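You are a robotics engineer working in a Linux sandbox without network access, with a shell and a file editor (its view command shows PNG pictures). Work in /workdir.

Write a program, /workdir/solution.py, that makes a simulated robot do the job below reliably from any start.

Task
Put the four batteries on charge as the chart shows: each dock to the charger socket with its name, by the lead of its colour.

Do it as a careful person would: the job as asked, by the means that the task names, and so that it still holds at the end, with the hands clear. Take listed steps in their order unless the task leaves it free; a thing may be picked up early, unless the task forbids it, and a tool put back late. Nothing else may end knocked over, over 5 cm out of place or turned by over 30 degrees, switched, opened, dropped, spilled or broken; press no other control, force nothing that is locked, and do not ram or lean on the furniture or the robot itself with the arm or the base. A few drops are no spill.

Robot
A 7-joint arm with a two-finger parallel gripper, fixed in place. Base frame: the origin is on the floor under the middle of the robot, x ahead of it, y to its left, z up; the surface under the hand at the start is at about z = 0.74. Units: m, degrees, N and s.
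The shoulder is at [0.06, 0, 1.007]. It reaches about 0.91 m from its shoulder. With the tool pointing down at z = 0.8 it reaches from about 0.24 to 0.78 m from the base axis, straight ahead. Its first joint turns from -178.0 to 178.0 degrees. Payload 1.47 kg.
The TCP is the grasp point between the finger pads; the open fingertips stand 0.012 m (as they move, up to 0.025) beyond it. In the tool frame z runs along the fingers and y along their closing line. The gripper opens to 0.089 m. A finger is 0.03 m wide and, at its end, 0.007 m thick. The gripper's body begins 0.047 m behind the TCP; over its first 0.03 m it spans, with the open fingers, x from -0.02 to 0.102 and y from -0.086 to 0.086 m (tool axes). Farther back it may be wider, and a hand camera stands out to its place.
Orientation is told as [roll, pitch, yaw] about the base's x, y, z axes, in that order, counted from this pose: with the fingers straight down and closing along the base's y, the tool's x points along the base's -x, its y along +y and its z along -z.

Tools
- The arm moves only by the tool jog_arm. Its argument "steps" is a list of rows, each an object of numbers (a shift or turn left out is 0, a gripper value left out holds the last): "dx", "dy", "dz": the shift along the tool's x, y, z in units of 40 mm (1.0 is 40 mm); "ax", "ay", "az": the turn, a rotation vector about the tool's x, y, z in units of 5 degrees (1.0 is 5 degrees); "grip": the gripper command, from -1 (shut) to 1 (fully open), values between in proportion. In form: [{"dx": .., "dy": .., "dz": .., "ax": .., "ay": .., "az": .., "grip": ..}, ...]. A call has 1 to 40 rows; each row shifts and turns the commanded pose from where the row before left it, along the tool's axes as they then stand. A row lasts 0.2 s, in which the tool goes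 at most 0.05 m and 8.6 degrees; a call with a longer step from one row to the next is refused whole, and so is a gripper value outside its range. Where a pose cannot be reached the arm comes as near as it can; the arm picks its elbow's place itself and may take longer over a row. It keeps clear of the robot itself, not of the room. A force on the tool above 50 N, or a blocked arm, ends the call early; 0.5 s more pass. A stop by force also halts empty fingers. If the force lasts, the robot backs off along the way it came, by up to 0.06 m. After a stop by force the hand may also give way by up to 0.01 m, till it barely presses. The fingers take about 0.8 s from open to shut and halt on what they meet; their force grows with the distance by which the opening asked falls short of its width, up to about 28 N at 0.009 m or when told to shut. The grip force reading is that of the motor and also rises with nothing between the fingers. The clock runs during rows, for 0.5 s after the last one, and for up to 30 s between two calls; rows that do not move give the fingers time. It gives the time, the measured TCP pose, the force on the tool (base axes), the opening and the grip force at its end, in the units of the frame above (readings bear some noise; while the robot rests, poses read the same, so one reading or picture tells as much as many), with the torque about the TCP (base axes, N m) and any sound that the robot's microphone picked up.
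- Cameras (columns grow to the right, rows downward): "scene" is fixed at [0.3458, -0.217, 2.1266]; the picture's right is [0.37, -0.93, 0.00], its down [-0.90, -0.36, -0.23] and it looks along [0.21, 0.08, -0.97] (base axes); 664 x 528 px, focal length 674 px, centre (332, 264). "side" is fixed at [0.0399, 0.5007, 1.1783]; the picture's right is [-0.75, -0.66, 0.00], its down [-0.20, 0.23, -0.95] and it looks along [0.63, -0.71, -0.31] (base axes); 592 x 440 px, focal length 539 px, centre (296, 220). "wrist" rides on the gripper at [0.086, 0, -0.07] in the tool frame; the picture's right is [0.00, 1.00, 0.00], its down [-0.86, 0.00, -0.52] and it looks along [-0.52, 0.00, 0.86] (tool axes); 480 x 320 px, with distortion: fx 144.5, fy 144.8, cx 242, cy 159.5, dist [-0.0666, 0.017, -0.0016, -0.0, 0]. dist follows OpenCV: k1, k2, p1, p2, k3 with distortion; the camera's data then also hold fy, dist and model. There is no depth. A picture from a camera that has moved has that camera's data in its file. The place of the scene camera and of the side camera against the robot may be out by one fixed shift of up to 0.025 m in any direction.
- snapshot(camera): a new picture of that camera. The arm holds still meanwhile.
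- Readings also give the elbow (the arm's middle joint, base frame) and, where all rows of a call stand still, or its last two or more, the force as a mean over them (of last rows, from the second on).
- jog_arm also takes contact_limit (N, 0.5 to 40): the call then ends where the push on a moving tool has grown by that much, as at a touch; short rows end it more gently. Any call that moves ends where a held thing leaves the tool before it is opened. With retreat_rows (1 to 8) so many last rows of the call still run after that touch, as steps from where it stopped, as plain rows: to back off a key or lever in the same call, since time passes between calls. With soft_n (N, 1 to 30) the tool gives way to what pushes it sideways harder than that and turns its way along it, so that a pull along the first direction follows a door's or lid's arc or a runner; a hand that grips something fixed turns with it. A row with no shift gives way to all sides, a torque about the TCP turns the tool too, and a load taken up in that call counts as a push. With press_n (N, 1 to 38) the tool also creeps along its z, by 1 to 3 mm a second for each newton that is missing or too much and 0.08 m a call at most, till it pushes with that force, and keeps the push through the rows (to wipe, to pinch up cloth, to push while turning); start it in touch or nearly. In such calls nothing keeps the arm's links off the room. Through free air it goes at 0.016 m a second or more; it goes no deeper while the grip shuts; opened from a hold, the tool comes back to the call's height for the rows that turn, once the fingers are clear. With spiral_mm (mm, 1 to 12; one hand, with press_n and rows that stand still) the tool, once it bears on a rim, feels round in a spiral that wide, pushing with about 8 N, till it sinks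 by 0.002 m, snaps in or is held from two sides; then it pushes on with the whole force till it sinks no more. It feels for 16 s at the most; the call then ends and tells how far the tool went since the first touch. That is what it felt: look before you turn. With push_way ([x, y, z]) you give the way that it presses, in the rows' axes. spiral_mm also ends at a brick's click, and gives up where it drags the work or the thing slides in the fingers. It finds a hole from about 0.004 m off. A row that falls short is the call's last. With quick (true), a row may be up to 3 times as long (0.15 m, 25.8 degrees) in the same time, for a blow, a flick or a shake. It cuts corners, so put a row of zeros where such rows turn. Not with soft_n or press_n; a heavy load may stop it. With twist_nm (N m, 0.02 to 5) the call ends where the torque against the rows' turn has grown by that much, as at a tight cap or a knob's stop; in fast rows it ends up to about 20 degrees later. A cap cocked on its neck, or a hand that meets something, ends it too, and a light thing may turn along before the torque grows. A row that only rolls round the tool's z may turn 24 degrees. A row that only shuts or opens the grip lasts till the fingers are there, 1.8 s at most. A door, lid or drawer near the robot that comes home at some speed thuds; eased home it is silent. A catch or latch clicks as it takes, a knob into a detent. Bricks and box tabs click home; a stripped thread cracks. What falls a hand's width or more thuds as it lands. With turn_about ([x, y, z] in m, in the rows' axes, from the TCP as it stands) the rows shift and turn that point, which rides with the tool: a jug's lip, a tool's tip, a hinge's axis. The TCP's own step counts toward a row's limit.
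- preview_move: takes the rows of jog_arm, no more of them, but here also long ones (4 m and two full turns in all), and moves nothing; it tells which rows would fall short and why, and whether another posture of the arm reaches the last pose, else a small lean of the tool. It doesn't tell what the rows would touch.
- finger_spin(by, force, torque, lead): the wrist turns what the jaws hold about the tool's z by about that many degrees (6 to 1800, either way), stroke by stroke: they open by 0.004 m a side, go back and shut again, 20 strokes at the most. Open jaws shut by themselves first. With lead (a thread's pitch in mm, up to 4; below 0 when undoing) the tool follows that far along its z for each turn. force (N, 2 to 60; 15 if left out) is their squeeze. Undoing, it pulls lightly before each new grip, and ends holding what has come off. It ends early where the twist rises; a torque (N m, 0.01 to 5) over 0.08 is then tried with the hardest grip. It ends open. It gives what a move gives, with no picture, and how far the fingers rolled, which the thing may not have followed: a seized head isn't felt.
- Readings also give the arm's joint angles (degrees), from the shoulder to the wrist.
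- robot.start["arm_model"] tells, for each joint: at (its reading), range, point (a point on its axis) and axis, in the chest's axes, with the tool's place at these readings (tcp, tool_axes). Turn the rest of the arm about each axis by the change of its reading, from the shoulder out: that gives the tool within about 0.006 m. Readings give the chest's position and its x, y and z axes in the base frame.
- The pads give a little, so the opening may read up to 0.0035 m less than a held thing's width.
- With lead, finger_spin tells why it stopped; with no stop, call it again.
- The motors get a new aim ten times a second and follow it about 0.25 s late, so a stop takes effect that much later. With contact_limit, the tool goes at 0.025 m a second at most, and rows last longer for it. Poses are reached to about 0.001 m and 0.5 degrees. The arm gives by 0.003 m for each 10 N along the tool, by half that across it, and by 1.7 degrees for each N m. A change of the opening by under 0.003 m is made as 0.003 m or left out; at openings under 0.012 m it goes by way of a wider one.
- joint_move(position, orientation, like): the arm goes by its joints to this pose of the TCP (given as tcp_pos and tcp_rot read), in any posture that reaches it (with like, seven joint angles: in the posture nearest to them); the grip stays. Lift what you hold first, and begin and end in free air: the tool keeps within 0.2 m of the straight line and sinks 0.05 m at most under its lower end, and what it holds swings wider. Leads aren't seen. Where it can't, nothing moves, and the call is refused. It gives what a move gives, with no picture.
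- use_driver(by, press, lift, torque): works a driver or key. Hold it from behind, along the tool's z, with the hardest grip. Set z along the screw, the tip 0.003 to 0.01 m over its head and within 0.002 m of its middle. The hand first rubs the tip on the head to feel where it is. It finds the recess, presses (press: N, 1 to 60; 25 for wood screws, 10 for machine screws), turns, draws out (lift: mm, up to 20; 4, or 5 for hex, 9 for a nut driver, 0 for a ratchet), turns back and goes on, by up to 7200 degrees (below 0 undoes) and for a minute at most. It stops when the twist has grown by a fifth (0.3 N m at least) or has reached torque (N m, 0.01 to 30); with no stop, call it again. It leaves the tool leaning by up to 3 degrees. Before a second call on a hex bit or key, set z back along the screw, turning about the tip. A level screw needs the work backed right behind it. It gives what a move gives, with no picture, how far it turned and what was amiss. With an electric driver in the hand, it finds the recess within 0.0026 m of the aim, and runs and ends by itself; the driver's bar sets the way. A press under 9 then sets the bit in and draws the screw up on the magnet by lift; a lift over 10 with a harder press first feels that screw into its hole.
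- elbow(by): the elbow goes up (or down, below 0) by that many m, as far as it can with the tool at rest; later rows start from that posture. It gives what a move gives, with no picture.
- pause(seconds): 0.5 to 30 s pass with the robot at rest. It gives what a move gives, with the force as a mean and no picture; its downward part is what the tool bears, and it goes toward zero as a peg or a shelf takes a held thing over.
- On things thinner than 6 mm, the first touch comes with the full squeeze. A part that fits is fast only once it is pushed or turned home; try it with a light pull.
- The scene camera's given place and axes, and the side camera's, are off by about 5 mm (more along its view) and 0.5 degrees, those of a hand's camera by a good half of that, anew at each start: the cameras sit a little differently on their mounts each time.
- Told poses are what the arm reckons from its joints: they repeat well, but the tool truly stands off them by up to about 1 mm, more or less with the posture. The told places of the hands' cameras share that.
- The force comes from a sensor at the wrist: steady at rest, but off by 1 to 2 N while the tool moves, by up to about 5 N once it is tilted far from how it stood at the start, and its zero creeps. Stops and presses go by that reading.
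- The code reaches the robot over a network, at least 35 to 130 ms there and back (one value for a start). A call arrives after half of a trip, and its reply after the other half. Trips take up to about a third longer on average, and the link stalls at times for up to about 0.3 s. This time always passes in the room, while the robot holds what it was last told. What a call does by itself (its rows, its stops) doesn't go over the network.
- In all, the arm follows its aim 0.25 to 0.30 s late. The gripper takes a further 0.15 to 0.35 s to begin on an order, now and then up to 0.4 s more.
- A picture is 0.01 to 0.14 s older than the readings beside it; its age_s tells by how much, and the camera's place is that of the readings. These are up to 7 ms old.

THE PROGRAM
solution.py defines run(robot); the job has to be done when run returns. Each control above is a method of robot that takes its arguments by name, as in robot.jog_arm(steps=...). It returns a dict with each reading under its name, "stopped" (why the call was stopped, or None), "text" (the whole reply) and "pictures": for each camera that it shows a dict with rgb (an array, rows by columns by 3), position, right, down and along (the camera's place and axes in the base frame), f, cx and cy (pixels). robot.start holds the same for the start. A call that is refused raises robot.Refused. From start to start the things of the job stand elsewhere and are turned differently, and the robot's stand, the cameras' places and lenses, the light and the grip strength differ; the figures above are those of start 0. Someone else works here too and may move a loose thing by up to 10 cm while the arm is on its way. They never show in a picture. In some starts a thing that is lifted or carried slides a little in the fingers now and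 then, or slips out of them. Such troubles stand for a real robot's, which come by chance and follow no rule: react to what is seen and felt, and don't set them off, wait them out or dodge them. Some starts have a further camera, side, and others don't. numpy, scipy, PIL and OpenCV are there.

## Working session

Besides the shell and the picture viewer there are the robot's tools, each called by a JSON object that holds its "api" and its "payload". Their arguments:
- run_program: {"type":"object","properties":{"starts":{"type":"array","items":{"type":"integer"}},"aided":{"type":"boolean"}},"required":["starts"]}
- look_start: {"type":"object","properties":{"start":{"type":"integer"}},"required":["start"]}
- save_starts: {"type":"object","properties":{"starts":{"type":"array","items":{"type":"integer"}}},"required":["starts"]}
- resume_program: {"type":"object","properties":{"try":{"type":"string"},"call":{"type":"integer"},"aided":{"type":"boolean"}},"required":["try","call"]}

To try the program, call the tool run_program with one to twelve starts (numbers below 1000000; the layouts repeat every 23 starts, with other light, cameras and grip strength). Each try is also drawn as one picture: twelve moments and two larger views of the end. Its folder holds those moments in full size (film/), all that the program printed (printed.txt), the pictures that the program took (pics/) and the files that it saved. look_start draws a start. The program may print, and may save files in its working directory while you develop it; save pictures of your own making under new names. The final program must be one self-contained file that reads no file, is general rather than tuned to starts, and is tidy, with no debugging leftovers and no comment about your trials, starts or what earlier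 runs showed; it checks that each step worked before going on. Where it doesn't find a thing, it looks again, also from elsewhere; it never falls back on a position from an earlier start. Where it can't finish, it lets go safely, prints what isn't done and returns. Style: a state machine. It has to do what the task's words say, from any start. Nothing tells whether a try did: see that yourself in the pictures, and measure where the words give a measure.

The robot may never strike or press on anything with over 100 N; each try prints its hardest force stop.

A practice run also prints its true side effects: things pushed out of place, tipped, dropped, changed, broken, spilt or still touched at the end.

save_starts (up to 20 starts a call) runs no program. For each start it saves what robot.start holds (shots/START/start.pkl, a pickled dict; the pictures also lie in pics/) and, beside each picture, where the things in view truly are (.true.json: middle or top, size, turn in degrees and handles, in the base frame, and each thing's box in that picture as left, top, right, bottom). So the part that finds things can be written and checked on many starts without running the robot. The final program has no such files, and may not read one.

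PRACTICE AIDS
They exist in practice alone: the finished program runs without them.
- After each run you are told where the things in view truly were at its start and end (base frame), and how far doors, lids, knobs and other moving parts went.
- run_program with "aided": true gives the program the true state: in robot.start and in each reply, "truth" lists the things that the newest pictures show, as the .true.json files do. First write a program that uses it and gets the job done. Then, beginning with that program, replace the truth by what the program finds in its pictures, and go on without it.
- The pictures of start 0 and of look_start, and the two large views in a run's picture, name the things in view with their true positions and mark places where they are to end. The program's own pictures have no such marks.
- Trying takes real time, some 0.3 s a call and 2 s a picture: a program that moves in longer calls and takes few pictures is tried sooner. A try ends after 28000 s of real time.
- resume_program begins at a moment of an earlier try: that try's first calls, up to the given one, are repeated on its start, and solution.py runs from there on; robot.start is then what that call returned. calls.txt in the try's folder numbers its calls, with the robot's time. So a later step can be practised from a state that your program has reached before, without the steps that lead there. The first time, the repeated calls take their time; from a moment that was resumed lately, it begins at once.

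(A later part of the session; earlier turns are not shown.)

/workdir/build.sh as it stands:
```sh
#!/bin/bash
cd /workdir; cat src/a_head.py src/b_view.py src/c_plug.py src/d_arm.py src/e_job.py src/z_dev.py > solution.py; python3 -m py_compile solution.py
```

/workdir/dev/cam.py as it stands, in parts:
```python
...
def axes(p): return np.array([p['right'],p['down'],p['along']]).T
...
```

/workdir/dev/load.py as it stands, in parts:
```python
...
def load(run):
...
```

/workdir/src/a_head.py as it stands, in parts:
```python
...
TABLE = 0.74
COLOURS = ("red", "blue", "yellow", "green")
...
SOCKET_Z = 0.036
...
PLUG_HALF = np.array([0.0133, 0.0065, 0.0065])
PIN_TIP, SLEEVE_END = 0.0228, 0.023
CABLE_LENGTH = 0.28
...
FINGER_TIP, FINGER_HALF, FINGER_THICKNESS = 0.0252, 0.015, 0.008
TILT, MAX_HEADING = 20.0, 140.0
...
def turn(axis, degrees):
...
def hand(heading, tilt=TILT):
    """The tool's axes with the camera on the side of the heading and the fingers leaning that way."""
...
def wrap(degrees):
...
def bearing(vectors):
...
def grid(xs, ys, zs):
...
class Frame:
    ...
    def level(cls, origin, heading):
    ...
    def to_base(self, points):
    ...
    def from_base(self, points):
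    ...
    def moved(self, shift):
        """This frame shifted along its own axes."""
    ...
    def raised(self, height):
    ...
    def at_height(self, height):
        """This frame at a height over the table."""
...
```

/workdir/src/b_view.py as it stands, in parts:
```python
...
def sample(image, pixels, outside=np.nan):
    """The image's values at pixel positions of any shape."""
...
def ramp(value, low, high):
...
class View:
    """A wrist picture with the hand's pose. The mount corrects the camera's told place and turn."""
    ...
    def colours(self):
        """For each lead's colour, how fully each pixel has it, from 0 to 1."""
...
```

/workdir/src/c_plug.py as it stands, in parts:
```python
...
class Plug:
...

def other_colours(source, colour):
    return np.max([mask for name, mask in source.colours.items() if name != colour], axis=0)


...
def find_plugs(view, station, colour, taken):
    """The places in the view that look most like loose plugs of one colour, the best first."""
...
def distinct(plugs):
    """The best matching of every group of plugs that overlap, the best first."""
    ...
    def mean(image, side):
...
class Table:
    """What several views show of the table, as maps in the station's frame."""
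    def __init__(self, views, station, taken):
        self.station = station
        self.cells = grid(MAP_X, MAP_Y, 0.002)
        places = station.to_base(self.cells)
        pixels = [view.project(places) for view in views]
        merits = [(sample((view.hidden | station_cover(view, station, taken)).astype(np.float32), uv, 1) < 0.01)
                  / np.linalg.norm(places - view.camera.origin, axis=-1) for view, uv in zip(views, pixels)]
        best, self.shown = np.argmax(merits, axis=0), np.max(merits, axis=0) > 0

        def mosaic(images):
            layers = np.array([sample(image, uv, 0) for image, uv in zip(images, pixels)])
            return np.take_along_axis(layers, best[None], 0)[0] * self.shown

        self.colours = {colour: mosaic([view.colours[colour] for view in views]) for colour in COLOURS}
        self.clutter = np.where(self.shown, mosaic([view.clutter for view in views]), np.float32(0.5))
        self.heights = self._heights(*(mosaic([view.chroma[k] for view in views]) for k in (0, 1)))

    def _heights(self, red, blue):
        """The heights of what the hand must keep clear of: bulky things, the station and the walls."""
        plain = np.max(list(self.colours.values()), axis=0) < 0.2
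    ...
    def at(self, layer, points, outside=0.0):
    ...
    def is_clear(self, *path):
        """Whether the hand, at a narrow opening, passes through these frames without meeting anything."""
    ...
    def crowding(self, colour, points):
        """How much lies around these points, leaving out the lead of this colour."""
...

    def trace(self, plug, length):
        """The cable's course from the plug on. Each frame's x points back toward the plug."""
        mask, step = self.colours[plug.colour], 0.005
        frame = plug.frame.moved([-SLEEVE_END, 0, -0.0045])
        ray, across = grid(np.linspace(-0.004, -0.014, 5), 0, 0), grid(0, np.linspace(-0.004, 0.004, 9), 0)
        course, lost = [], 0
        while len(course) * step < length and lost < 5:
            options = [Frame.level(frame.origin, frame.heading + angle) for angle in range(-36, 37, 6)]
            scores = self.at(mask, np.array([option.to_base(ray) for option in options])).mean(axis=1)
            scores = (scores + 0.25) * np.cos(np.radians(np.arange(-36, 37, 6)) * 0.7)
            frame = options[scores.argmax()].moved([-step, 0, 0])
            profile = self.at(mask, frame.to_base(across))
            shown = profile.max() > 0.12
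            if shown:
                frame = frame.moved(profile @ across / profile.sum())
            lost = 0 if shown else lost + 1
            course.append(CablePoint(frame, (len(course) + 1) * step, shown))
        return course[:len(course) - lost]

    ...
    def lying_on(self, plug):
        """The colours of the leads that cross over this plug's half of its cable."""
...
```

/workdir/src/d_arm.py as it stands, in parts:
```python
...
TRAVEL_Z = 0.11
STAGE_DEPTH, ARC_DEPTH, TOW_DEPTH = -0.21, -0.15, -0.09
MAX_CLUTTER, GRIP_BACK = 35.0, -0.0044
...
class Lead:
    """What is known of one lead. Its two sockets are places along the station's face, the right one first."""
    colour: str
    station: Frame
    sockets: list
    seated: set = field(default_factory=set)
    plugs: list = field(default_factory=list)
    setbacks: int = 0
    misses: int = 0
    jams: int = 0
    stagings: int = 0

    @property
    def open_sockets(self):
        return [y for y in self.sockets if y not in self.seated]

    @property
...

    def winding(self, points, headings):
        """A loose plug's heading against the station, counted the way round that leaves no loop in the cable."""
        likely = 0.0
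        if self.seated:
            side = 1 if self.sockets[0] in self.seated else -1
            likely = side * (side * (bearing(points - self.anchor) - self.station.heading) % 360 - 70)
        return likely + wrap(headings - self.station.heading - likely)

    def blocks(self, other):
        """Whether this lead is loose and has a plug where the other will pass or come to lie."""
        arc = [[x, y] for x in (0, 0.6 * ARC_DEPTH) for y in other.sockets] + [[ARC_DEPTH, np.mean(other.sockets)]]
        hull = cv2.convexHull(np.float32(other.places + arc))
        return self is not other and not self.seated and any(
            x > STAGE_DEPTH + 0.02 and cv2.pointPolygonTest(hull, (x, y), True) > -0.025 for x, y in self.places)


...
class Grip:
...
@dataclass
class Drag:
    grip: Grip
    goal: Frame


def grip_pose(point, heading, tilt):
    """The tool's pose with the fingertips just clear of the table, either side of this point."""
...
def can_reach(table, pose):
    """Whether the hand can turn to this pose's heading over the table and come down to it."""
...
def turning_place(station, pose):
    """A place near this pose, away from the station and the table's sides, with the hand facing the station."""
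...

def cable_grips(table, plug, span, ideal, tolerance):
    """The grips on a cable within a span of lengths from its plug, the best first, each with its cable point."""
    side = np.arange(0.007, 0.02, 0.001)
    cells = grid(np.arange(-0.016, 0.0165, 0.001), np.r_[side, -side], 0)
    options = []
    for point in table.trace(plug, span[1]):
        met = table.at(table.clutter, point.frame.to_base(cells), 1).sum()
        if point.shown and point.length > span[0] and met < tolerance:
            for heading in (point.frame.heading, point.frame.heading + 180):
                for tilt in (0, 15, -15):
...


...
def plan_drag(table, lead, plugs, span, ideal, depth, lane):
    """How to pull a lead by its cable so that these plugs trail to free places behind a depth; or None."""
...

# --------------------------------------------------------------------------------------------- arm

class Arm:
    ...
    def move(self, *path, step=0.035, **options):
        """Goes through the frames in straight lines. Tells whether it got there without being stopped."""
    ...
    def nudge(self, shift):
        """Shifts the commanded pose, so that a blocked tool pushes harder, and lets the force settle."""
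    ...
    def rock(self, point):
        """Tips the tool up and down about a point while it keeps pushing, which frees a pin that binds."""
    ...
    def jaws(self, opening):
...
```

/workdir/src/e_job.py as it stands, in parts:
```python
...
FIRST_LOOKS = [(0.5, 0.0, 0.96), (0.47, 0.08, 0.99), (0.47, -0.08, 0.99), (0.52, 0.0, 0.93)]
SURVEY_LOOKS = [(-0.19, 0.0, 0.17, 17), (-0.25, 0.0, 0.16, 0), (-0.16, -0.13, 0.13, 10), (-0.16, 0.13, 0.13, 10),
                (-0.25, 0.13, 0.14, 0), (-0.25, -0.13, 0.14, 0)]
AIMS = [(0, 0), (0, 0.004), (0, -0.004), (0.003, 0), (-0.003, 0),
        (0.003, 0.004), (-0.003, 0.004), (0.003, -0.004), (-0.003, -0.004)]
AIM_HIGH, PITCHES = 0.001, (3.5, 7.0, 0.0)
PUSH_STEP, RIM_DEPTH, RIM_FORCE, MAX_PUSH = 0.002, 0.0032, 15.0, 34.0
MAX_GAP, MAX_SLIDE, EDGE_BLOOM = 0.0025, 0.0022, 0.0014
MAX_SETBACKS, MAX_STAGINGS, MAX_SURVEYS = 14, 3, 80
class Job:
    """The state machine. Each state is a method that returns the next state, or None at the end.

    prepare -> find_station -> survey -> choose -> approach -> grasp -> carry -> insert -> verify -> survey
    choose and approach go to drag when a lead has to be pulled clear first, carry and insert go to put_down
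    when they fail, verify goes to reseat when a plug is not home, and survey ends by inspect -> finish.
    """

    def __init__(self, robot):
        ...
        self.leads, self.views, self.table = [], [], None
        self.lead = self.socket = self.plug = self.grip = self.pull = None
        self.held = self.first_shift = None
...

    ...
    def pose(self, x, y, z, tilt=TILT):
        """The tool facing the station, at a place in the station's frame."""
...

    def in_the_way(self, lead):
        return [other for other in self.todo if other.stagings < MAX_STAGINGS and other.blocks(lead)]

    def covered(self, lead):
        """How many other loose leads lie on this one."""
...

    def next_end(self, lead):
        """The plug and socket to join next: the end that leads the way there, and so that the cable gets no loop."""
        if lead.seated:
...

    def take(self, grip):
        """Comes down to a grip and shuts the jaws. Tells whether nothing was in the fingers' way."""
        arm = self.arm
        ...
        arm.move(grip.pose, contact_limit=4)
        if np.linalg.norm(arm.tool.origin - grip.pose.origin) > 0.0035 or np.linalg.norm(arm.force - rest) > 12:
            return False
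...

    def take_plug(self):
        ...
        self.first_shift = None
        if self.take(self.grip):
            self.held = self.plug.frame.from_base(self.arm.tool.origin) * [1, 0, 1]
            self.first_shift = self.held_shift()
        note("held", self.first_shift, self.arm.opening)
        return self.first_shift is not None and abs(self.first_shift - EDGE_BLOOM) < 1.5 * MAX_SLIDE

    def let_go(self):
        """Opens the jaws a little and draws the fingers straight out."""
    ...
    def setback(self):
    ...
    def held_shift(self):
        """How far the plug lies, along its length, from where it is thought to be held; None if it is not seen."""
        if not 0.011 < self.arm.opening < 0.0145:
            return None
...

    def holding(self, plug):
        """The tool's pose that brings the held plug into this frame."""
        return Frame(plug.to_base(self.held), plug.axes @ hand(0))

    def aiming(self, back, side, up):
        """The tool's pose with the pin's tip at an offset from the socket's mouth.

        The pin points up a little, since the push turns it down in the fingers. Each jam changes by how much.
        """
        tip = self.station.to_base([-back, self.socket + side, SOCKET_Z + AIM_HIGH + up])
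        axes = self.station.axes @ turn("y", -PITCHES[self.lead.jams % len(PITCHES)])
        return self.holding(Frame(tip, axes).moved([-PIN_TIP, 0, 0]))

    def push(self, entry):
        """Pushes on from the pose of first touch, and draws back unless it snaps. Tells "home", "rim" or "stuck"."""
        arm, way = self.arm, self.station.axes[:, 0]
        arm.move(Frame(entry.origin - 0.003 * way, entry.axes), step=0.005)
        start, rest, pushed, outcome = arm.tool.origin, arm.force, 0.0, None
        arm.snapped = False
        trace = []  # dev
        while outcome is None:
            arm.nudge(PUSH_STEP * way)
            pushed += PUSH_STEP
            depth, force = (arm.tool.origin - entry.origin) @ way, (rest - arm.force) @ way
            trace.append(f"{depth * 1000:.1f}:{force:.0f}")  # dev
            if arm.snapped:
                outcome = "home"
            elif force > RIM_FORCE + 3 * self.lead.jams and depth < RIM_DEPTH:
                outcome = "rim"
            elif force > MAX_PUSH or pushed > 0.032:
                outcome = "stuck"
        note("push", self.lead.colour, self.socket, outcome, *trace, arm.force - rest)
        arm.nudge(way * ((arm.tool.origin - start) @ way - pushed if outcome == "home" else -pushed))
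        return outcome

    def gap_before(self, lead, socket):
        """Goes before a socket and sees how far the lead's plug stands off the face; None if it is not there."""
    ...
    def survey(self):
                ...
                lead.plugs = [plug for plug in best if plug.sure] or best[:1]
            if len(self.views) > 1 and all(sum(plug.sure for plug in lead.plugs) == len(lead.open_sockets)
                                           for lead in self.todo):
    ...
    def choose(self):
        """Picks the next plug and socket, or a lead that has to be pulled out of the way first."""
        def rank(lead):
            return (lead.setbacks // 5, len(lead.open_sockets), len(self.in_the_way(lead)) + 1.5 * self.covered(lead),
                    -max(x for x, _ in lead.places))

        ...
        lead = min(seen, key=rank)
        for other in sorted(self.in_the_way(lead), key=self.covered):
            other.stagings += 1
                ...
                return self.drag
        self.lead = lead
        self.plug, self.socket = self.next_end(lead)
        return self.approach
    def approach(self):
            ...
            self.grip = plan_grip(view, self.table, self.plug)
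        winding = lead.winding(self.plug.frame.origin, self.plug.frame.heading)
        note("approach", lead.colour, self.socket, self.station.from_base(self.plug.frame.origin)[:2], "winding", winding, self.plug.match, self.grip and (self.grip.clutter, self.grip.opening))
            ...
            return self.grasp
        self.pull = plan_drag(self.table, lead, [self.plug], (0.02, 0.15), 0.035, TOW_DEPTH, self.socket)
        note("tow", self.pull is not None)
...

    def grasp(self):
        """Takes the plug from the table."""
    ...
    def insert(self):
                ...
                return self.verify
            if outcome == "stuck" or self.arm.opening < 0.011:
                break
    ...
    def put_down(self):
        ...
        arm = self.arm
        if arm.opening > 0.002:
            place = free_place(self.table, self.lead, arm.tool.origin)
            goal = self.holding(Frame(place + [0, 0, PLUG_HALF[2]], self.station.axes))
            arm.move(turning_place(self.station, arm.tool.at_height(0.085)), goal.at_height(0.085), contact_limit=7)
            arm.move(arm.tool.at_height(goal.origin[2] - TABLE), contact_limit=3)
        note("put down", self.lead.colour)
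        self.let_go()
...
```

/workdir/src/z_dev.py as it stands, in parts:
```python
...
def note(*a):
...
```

```bash
cd /workdir && export OMP_NUM_THREADS=1 && cp -r src tmp/src_v014 && python3 - <<'E'
p='src/c_plug.py'; s=open(p).read()
s=s.replace('''        best, self.shown = np.argmax(merits, axis=0), np.max(merits, axis=0) > 0

        def mosaic(images):
            layers = np.array([sample(image, uv, 0) for image, uv in zip(images, pixels)])
            return np.take_along_axis(layers, best[None], 0)[0] * self.shown

        self.colours = {colour: mosaic([view.colours[colour] for view in views]) for colour in COLOURS}
''','''        best, self.shown = np.argmax(merits, axis=0), np.max(merits, axis=0) > 0

        def layers(images):
            return np.array([sample(image, uv, 0) * (merit > 0) for image, uv, merit in zip(images, pixels, merits)])

        def mosaic(images):
            return np.take_along_axis(layers(images), best[None], 0)[0]

        self.colours = {colour: mosaic([view.colours[colour] for view in views]) for colour in COLOURS}
        self.foreign = {colour: layers([other_colours(view, colour) for view in views]).max(axis=0)
                        for colour in COLOURS}
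''')
s=s.replace('''    def trace(self, plug, length):''','''    def touching(self, colour):
        """The colours of the leads that cross or touch the lead of this colour."""
        own = ndimage.binary_dilation(self.colours[colour] > 0.2, iterations=4) & (self.heights < 0)
        return {other for other in COLOURS if other != colour and (self.colours[other][own] > 0.2).sum() > 5}

    def trace(self, plug, length):''')
s=s.replace('''def other_colours(source, colour):
    return np.max([mask for name, mask in source.colours.items()''','''def other_colours(view, colour):
    return np.max([mask for name, mask in view.colours.items()''')
open(p,'w').write(s)

p='src/d_arm.py'; s=open(p).read()
s=s.replace('STAGE_DEPTH, ARC_DEPTH, TOW_DEPTH = -0.21, -0.15, -0.09','ARC_DEPTH, STAGE_DEPTH, MAX_DEPTH = -0.15, -0.225, -0.385')
s=s.replace('x > STAGE_DEPTH + 0.02 and','x > STAGE_DEPTH + 0.035 and')
s=s.replace('''    plugs: list = field(default_factory=list)
''','''    plugs: list = field(default_factory=list)
    bad_grips: list = field(default_factory=list)
''')
s=s.replace('''    def winding(self, points, headings):
        """A loose plug's heading against the station, counted the way round that leaves no loop in the cable."""
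        likely = 0.0
        if self.seated:
            side = 1 if self.sockets[0] in self.seated else -1
            likely = side * (side * (bearing(points - self.anchor) - self.station.heading) % 360 - 70)
        return likely + wrap(headings - self.station.heading - likely)
''','''    def rest_heading(self, point):
        """The heading against the station that the cable gives a loose plug at this point."""
        if not self.seated:
            return 0.0
        side = 1 if self.sockets[0] in self.seated else -1
        return side * (side * (bearing(point - self.anchor) - self.station.heading) % 360 - 70)

    def winding(self, frame):
        """A loose plug's heading against the station, counted the way round that leaves no loop in the cable."""
        rest = self.rest_heading(frame.origin)
        return rest + wrap(frame.heading - self.station.heading - rest)

    def tethered(self, point, length):
        """The nearest point to this one that a length of cable reaches from the anchor, if there is one."""
        if not self.seated:
            return point
        offset = point - self.anchor
        return self.anchor + offset * min(length / np.linalg.norm(offset), 1)
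''')
s=s.replace('''class Drag:
    grip: Grip
    goal: Frame
''','''class Transfer:
    grip: Grip
    path: list
''')
a=s.index('def cable_grips'); b=s.index('# --------------------------------------------------------------------------------------------- arm')
s=s[:a]+'''def cable_grips(table, lead, plug, span, ideal):
    """The grips on a cable within a span of lengths from its plug, the best first, each with its cable point."""
    across = np.arange(-0.019, 0.0195, 0.001)
    cells = grid(np.arange(-0.017, 0.0175, 0.001), across, 0)
    options = []
    for point in table.trace(plug, span[1]):
        places = point.frame.to_base(cells)
        met = (table.at(table.clutter, places, 1) * (np.abs(across) > 0.007)
               + table.at(table.foreign[lead.colour], places) * (1 + (np.abs(across) < 0.011))).sum()
        failures = sum(np.linalg.norm(point.frame.origin - bad) < 0.02 for bad in lead.bad_grips)
        if point.shown and point.length > span[0] and met < lead.tolerance:
            for heading in (point.frame.heading, point.frame.heading + 180):
                for tilt in (0, 15, -15):
                    cost = (met + 100 * failures + 1000 * abs(point.length - ideal)
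                            + abs(tilt) + 0.1 * abs(wrap(heading)))
                    options.append((cost, point, Grip(grip_pose(point.frame.origin, heading, tilt), 0.022, met)))
    options.sort(key=lambda option: option[0])
    return ((grip, point) for _, point, grip in options if can_reach(table, grip.pose))


def plug_places(table, lead, near):
    """Frames on the table in which one of the lead's plugs can be laid down and taken up again, the best first."""
    station = table.station
    points = station.to_base(grid(np.arange(-0.23, -0.07, 0.01), np.arange(-0.18, 0.181, 0.01), PLUG_HALF[2]))
    points = points.reshape(-1, 3)
    headings = lead.rest_heading(points) + np.zeros(len(points))
    costs = 20 * table.crowding(lead.colour, points) + 5 * np.linalg.norm(points - near, axis=1) + (headings / 90) ** 2
    for plug in lead.plugs:
        costs += 2 - 2 * ramp(np.linalg.norm(points - plug.frame.origin, axis=1), 0.03, 0.05)
    if lead.seated:
        costs += 100 * (np.abs(np.linalg.norm(points - lead.anchor, axis=1) - 0.165) > 0.045)
    frames = [Frame.level(points[i], station.heading + headings[i]) for i in costs.argsort()[:40]]
    return [frame for frame in frames
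            if all(can_reach(table, grip_pose(frame.origin, frame.heading + swing, TILT)) for swing in (-25, 25))]


def lead_places(table, lead):
    """Frames for the plugs of a lead that is laid down whole behind the connected ones, the best first."""
    station, lane = table.station, np.mean(lead.sockets)
    options = [(y, heading) for y in np.arange(-0.19, 0.191, 0.01) for heading in (-30, -15, 0, 15, 30)]
    frames = [Frame.level(station.to_base([STAGE_DEPTH, y, 0]), station.heading + heading) for y, heading in options]
    footprint = grid([-0.13, -0.09, -0.05, -0.01, 0.01], [-0.03, 0, 0.03], 0).reshape(-1, 3)
    points = np.array([frame.to_base(footprint) for frame in frames])
    costs = (100 * table.crowding(lead.colour, points).mean(axis=1)
             + 100 * (np.abs(station.from_base(points)[..., 1]) > 0.225).any(axis=1)
             + [5 * abs(y - lane) + abs(heading) / 60 for y, heading in options])
    return [frames[i] for i in costs.argsort()[:12]]


def plan_transfer(table, lead, plugs, span, ideal, places):
    """How to lift a lead by its cable till these plugs hang, and lay them down at one of the places; or None."""
    for grip, point in islice(cable_grips(table, lead, plugs[0], span, ideal), 30):
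        start, rest = point.frame.origin, CABLE_LENGTH - point.length
        tail = SLEEVE_END + (max(point.length, rest) - 0.015 if len(plugs) > 1 else point.length)
        pointing = bearing(np.mean([plug.frame.origin for plug in plugs], axis=0) - start)
        height = tail + PIN_TIP + 0.04
        top = start + (0.25 * (lead.anchor - start) * [1, 1, 0] if lead.seated else 0) + [0, 0, height]
        for place in places:
            swing = wrap(place.heading - pointing)
            if abs(wrap(grip.pose.heading) + swing) > 125:
                continue
            place = place.at_height(start[2] - TABLE + 0.002)
            place = place.raised(0).moved([max(MAX_DEPTH - table.station.from_base(place.to_base([-tail, 0, 0]))[0], 0), 0, 0])
            arc = [[0, 0, height], [0, 0, tail + 0.01]] + [[-tail * np.cos(a), 0, tail * np.sin(a)] for a in (1, 0.5, 0)]
            spins = [np.eye(3)] + [turn("z", swing)] * len(arc)
            path = [Frame(lead.tethered(stop, rest - 0.025) + spin @ (grip.pose.origin - start), spin @ grip.pose.axes)
                    for stop, spin in zip([top, *place.to_base(arc)], spins)]
            path[-1] = path[-1].at_height(grip.pose.origin[2] - TABLE + 0.002)
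            if table.is_clear(grip.pose, *path) and can_reach(table, path[-1]):
                return Transfer(grip, path)
    return None


'''+s[b:]
s=s.replace("place = place.raised(0).moved(","place = place.moved(")
open(p,'w').write(s)

p='src/e_job.py'; s=open(p).read()
s=s.replace('''SURVEY_LOOKS = [(-0.19, 0.0, 0.17, 17), (-0.25, 0.0, 0.16, 0), (-0.16, -0.13, 0.13, 10), (-0.16, 0.13, 0.13, 10),
                (-0.25, 0.13, 0.14, 0), (-0.25, -0.13, 0.14, 0)]''','''SURVEY_LOOKS = [(-0.19, 0.0, 0.17, 17), (-0.26, 0.08, 0.15, 0), (-0.26, -0.08, 0.15, 0),
                (-0.16, -0.14, 0.13, 10), (-0.16, 0.14, 0.13, 10)]''')
s=s.replace('if len(self.views) > 1 and all(','if len(self.views) > 2 and all(')
s=s.replace('''AIM_HIGH, PITCHES = 0.001, (3.5, 7.0, 0.0)
PUSH_STEP, RIM_DEPTH, RIM_FORCE, MAX_PUSH = 0.002, 0.0032, 15.0, 34.0
''','''AIM_HIGH, PUSH_STEP, RIM_DEPTH = 0.002, 0.002, 0.0032
ROCK_FORCE, MAX_PUSH = 15.0, 34.0
MIN_WIDTH, FLAT_WIDTH, MAX_WIDTH = 0.011, 0.0145, 0.0195
''')
s=s.replace('choose and approach go to drag when a lead has to be pulled clear first','choose and approach go to relocate when a lead has to be moved clear first')
s=s.replace('self.grip = self.pull = None','self.grip = self.transfer = None')
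a=s.index('    def in_the_way'); b=s.index('    def next_end')
s=s[:a]+'''    def lying_on(self, lead):
        """The colours of the other leads that lie on this one."""
        return set().union(*(self.table.lying_on(plug) for plug in lead.plugs)) - {lead.colour}

    def in_the_way(self, lead):
        """The loose leads to move before this one is taken up, the topmost first. It may be one of them itself."""
        tangled = self.lying_on(lead) if lead.seated else self.table.touching(lead.colour)
        found = [other for other in self.todo if other.blocks(lead) or other.colour in tangled] + [lead] * bool(tangled)
        return sorted((other for other in found if other.plugs and not other.seated and other.stagings < MAX_STAGINGS),
                      key=lambda other: len(self.lying_on(other)))

'''+s[b:]
s=s.replace('''        note("held", self.first_shift, self.arm.opening)
        return self.first_shift is not None and abs(self.first_shift - EDGE_BLOOM) < 1.5 * MAX_SLIDE
''','''        note("held", self.first_shift, self.arm.opening)
        pinched = self.arm.opening > FLAT_WIDTH and self.grip.clutter > MAX_CLUTTER
        return self.first_shift is not None and abs(self.first_shift - EDGE_BLOOM) < 1.5 * MAX_SLIDE and not pinched
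''')
s=s.replace('if not 0.011 < self.arm.opening < 0.0145:','if not MIN_WIDTH < self.arm.opening < MAX_WIDTH:')
s=s.replace('''    def take(self, grip):
        """Comes down to a grip and shuts the jaws. Tells whether nothing was in the fingers' way."""''','''    def take(self, grip, play):
        """Comes down to within some play of a grip and shuts the jaws. Tells whether the fingers got there."""''')
s=s.replace('grip.pose.origin) > 0.0035 or','grip.pose.origin) > play or').replace('if self.take(self.grip):','if self.take(self.grip, 0.0035):')
a=s.index('    def holding(self'); b=s.index('    def gap_before')
s=s[:a]+'''    def holding(self, plug):
        """The tool's pose that brings the held plug into this frame."""
        return Frame(plug.to_base(self.held), plug.axes @ hand(0))

    def aiming(self, back, side, up):
        """The tool's pose with the pin's tip at an offset from the socket's mouth, allowing for the arm's sag."""
        return self.holding(self.station.moved([-PIN_TIP - back, self.socket + side, SOCKET_Z + AIM_HIGH + up]))

    def push(self, entry):
        """Pushes on from the pose of first touch, and draws back unless it snaps. Tells "home", "rim" or "stuck"."""
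        arm, way = self.arm, self.station.axes[:, 0]
        arm.move(Frame(entry.origin - 0.003 * way, entry.axes), step=0.005)
        start, rest, pushed, outcome = arm.tool.origin, arm.force, 0.0, None
        arm.snapped = False
        trace = []  # dev
        while outcome is None:
            arm.nudge(PUSH_STEP * way)
            pushed += PUSH_STEP
            trace.append(f"{(arm.tool.origin - entry.origin) @ way * 1000:.1f}:{(rest - arm.force) @ way:.0f}")  # dev
            if not arm.snapped and (rest - arm.force) @ way > ROCK_FORCE:
                arm.rock(self.station.to_base([0, self.socket, SOCKET_Z]))
                trace.append("R")  # dev
            depth, force = (arm.tool.origin - entry.origin) @ way, (rest - arm.force) @ way
            if arm.snapped:
                outcome = "home"
            elif force > ROCK_FORCE + 4 * self.lead.jams and depth < RIM_DEPTH:
                outcome = "rim"
            elif force > MAX_PUSH or pushed > 0.032 or arm.opening < MIN_WIDTH:
                outcome = "stuck"
        note("push", self.lead.colour, self.socket, outcome, *trace, arm.force - rest)
        arm.nudge(way * ((arm.tool.origin - start) @ way - pushed if outcome == "home" else -pushed))
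        return outcome

'''+s[b:]
s=s.replace('''            return (lead.setbacks // 5, len(lead.open_sockets), len(self.in_the_way(lead)) + 1.5 * self.covered(lead),
''','''            return (lead.setbacks // 5, len(lead.open_sockets), len(self.in_the_way(lead)),
''')
a=s.index('        for other in sorted(self.in_the_way(lead), key=self.covered)'); b=s.index('        self.lead = lead\n        self.plug, self.socket')
s=s[:a]+'''        note("touch", {l.colour: (self.table.touching(l.colour), self.lying_on(l)) for l in seen if self.table.touching(l.colour) or self.lying_on(l)})
        for other in self.in_the_way(lead):
            other.stagings += 1
            places = lead_places(self.table, other)
            plans = (plan_transfer(self.table, other, plugs, span, CABLE_LENGTH / 2, places)
                     for span in ((0.11, 0.17), (0.05, 0.17)) for plugs in (other.plugs, other.plugs[::-1]))
            self.transfer = next(filter(None, plans), None)
            note("stage", other.colour, "for", lead.colour, self.transfer is not None)
            if self.transfer:
                self.lead = other
                return self.relocate
'''+s[b:]
s=s.replace('winding = lead.winding(self.plug.frame.origin, self.plug.frame.heading)','winding = lead.winding(self.plug.frame)')
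a=s.index('        self.pull = plan_drag(self.table, lead, [self.plug]'); b=s.index('    def grasp(self)')
s=s[:a]+'''        places = plug_places(self.table, lead, self.plug.frame.origin)
        self.transfer = plan_transfer(self.table, lead, [self.plug], (0.02, 0.15), 0.03, places)
        note("tow", self.transfer is not None)
        if self.transfer is None:
            return self.grasp if self.grip else self.setback()
        lead.setbacks += 1
        return self.relocate

    def relocate(self):
        """Lifts a lead by its cable, so that it hangs free of the others, and lays it down elsewhere."""
        arm, grip, path = self.arm, self.transfer.grip, self.transfer.path
        note("relocate", self.lead.colour, self.station.from_base(grip.pose.origin), grip.pose.heading, grip.clutter, "top", path[0].origin[2] - TABLE, "to", self.station.from_base(path[-1].origin), path[-1].heading)
        taken = self.take(grip, 0.007) and 0.0008 < arm.opening < 0.005
        note("taken", taken, arm.opening)
        arrived = taken and arm.move(*path[:2], contact_limit=5)
        dev_shots(arm)  # dev
        arrived = arrived and arm.move(*path[2:], contact_limit=5)
        if taken and not arrived and arm.opening > 0.0008:
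            arm.move(arm.tool.at_height(path[-1].origin[2] - TABLE), contact_limit=4)
        self.let_go()
        if arrived:
            self.lead.misses = 0
            return self.survey
        self.lead.bad_grips.append(grip.pose.to_base([0, 0, FINGER_TIP]))
        return self.setback()

'''+s[b:]
s=s.replace('self.arm.opening < 0.011:','self.arm.opening < MIN_WIDTH:')
a=s.index('        if arm.opening > 0.002:\n'); b=s.index('        note("put down"')
s=s[:a]+'''        if arm.opening > 0.002:
            lifted = turning_place(self.station, arm.tool.at_height(0.085))
            places = plug_places(self.table, self.lead, arm.tool.origin)
            arm.move(lifted, *[self.holding(place).at_height(0.085) for place in places[:1]], contact_limit=7)
            arm.move(arm.tool.at_height(PLUG_HALF[2] + self.held[2]), contact_limit=3)
'''+s[b:]
open(p,'w').write(s)
p='src/z_dev.py'; s=open(p).read()
s+='''
def dev_shots(arm):
    if "side" in arm.robot.start["pictures"]: arm.robot.snapshot(camera="side")
    arm.robot.snapshot(camera="wrist")
'''
open(p,'w').write(s)
E
./build.sh; cat > dev/plan.py <<'E'
# offline check of choose on the first survey of recorded runs
exec(open('dev/load.py').read())
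cal=pickle.load(open('tmp/cal.pkl','rb'))
def cases():
    for s in range(12):
        L=[l for l in pickle.load(open(f'runs/006_start{s}/log.pkl','rb')) if l['cam']=='wrist']
        m,o,h,w=cal[s]; V=[View(l['pic'],Frame(l['p'],l['R']),l['w'],m,w) for l in L]; yield s,[V[7],V[0]],Frame.level(o,h)
    for s in (9,2,12,17):
        L,V,st,W=load(f'runs/014_start{s}'); yield s,V[5:7],st
for s,V,st in cases():
    class R: start=dict(tcp_pos=[0,0,0],tcp_rot=[0,0,0],width=0,contact_force=[0,0,0],text='',stopped=None,**{'joint angles':[0]*7})
    j=Job(R); j.station=st; W=dict(red=(0.217,0.06),blue=(0.129,-0.02),yellow=(-0.129,0.02),green=(-0.217,-0.06))
    j.leads=[Lead(c,st,sorted(y)) for c,y in W.items()]
    j.table=Table(V,st,[])
    for l in j.leads: l.plugs=[p for p in distinct(sum((find_plugs(v,st,l.colour,[]) for v in V),[])) if p.sure][:2]
    print(s); t=time.time(); n=j.choose()
    T=j.transfer
    if T: print('     ',round(time.time()-t,2),st.from_base(T.grip.pose.origin),round(T.grip.pose.heading),round(T.grip.clutter),'top',round(T.path[0].origin[2]-TABLE,2),'->',st.from_base(T.path[-1].origin),round(T.path[-1].heading))
E
python3 dev/plan.py
```

```text
0
    touch {'red': ({'yellow'}, set()), 'blue': ({'green'}, set()), 'yellow': ({'red'}, set()), 'green': ({'blue'}, {'blue'})}
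    stage blue for blue True
      0.3 [-0.288  0.157  0.027] 89 15 top 0.27 -> [-0.385  0.19   0.029] 78
1
    touch {}
    stage red for yellow True
      0.21 [-0.299 -0.015  0.027] 30 10 top 0.24 -> [-0.373 -0.03   0.029] 46
2
    touch {'red': ({'green'}, {'green'}), 'green': ({'red'}, {'red'})}
    stage red for yellow True
      0.28 [-0.259 -0.004  0.026] 7 1 top 0.25 -> [-0.383  0.1    0.028] 27
3
    touch {}
    stage green for blue True
      0.2 [-0.213 -0.009  0.026] -46 3 top 0.24 -> [-0.368  0.118  0.028] -56
4
    touch {'blue': ({'green'}, set()), 'green': ({'blue'}, set())}
    stage red for yellow True
      0.24 [-0.23   0.045  0.026] 10 5 top 0.24 -> [-0.373  0.04   0.028] 40
5
    touch {'red': ({'green', 'yellow'}, {'green', 'yellow'}), 'yellow': ({'green', 'red'}, set()), 'green': ({'red', 'yellow'}, {'red'})}
    stage green for blue True
      0.31 [-0.202 -0.026  0.026] 35 3 top 0.31 -> [-0.385  0.08   0.028] -14
6
    touch {'red': ({'yellow'}, set()), 'yellow': ({'red'}, {'red'})}
    stage green for blue True
      0.26 [-0.246  0.11   0.027] 14 1 top 0.24 -> [-0.373  0.06   0.029] 41
7
    touch {'red': ({'green'}, {'green'}), 'yellow': ({'green', 'red'}, set()), 'green': ({'red'}, set())}
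    stage green for blue True
      0.28 [-0.235 -0.009  0.026] 64 1 top 0.24 -> [-0.378  0.04   0.028] 41
8
    touch {'red': ({'green'}, set()), 'yellow': ({'green', 'red'}, set()), 'green': ({'red'}, set())}
    stage green for blue True
      0.25 [-0.201  0.081  0.027] 16 2 top 0.24 -> [-0.373  0.06   0.029] 41
9
    touch {'red': ({'green', 'yellow'}, set()), 'yellow': ({'red'}, {'red'}), 'green': ({'red'}, set())}
    stage green for blue True
      0.26 [-0.236 -0.013  0.026] -42 12 top 0.25 -> [-0.383  0.04   0.028] -59
10
    touch {'red': ({'yellow'}, set()), 'blue': ({'green'}, set()), 'yellow': ({'red'}, set()), 'green': ({'blue'}, set())}
    stage green for blue True
      0.3 [-0.249  0.123  0.026] 21 1 top 0.24 -> [-0.373  0.06   0.028] 44
11
    touch {'red': ({'green', 'yellow'}, {'yellow'}), 'yellow': ({'green', 'red'}, {'red'}), 'green': ({'red', 'yellow'}, set())}
    stage green for blue True
      0.27 [-0.22  -0.034  0.027] 53 2 top 0.24 -> [-0.373  0.04   0.029] 42
9
    touch {'red': ({'green', 'yellow'}, set()), 'yellow': ({'red'}, set()), 'green': ({'red'}, set())}
    stage green for blue True
      0.26 [-0.239 -0.01   0.027] -52 9 top 0.25 -> [-0.382  0.172  0.029] -82
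2
    touch {'red': ({'green'}, {'green'}), 'green': ({'red'}, {'red'})}
    stage red for yellow True
      0.24 [-0.259 -0.004  0.027] 6 1 top 0.25 -> [-0.362  0.169  0.029] -4
12
    touch {'blue': ({'green'}, set()), 'green': ({'blue'}, set())}
    stage red for yellow True
      0.26 [-0.232 -0.025  0.028] 38 11 top 0.24 -> [-0.368 -0.148  0.03 ] 55
17
    touch {'red': ({'yellow'}, {'yellow'}), 'yellow': ({'red'}, {'red'})}
    stage green for blue True
      0.24 [-0.296  0.087  0.026] -65 1 top 0.24 -> [-0.373  0.15   0.028] -45
```

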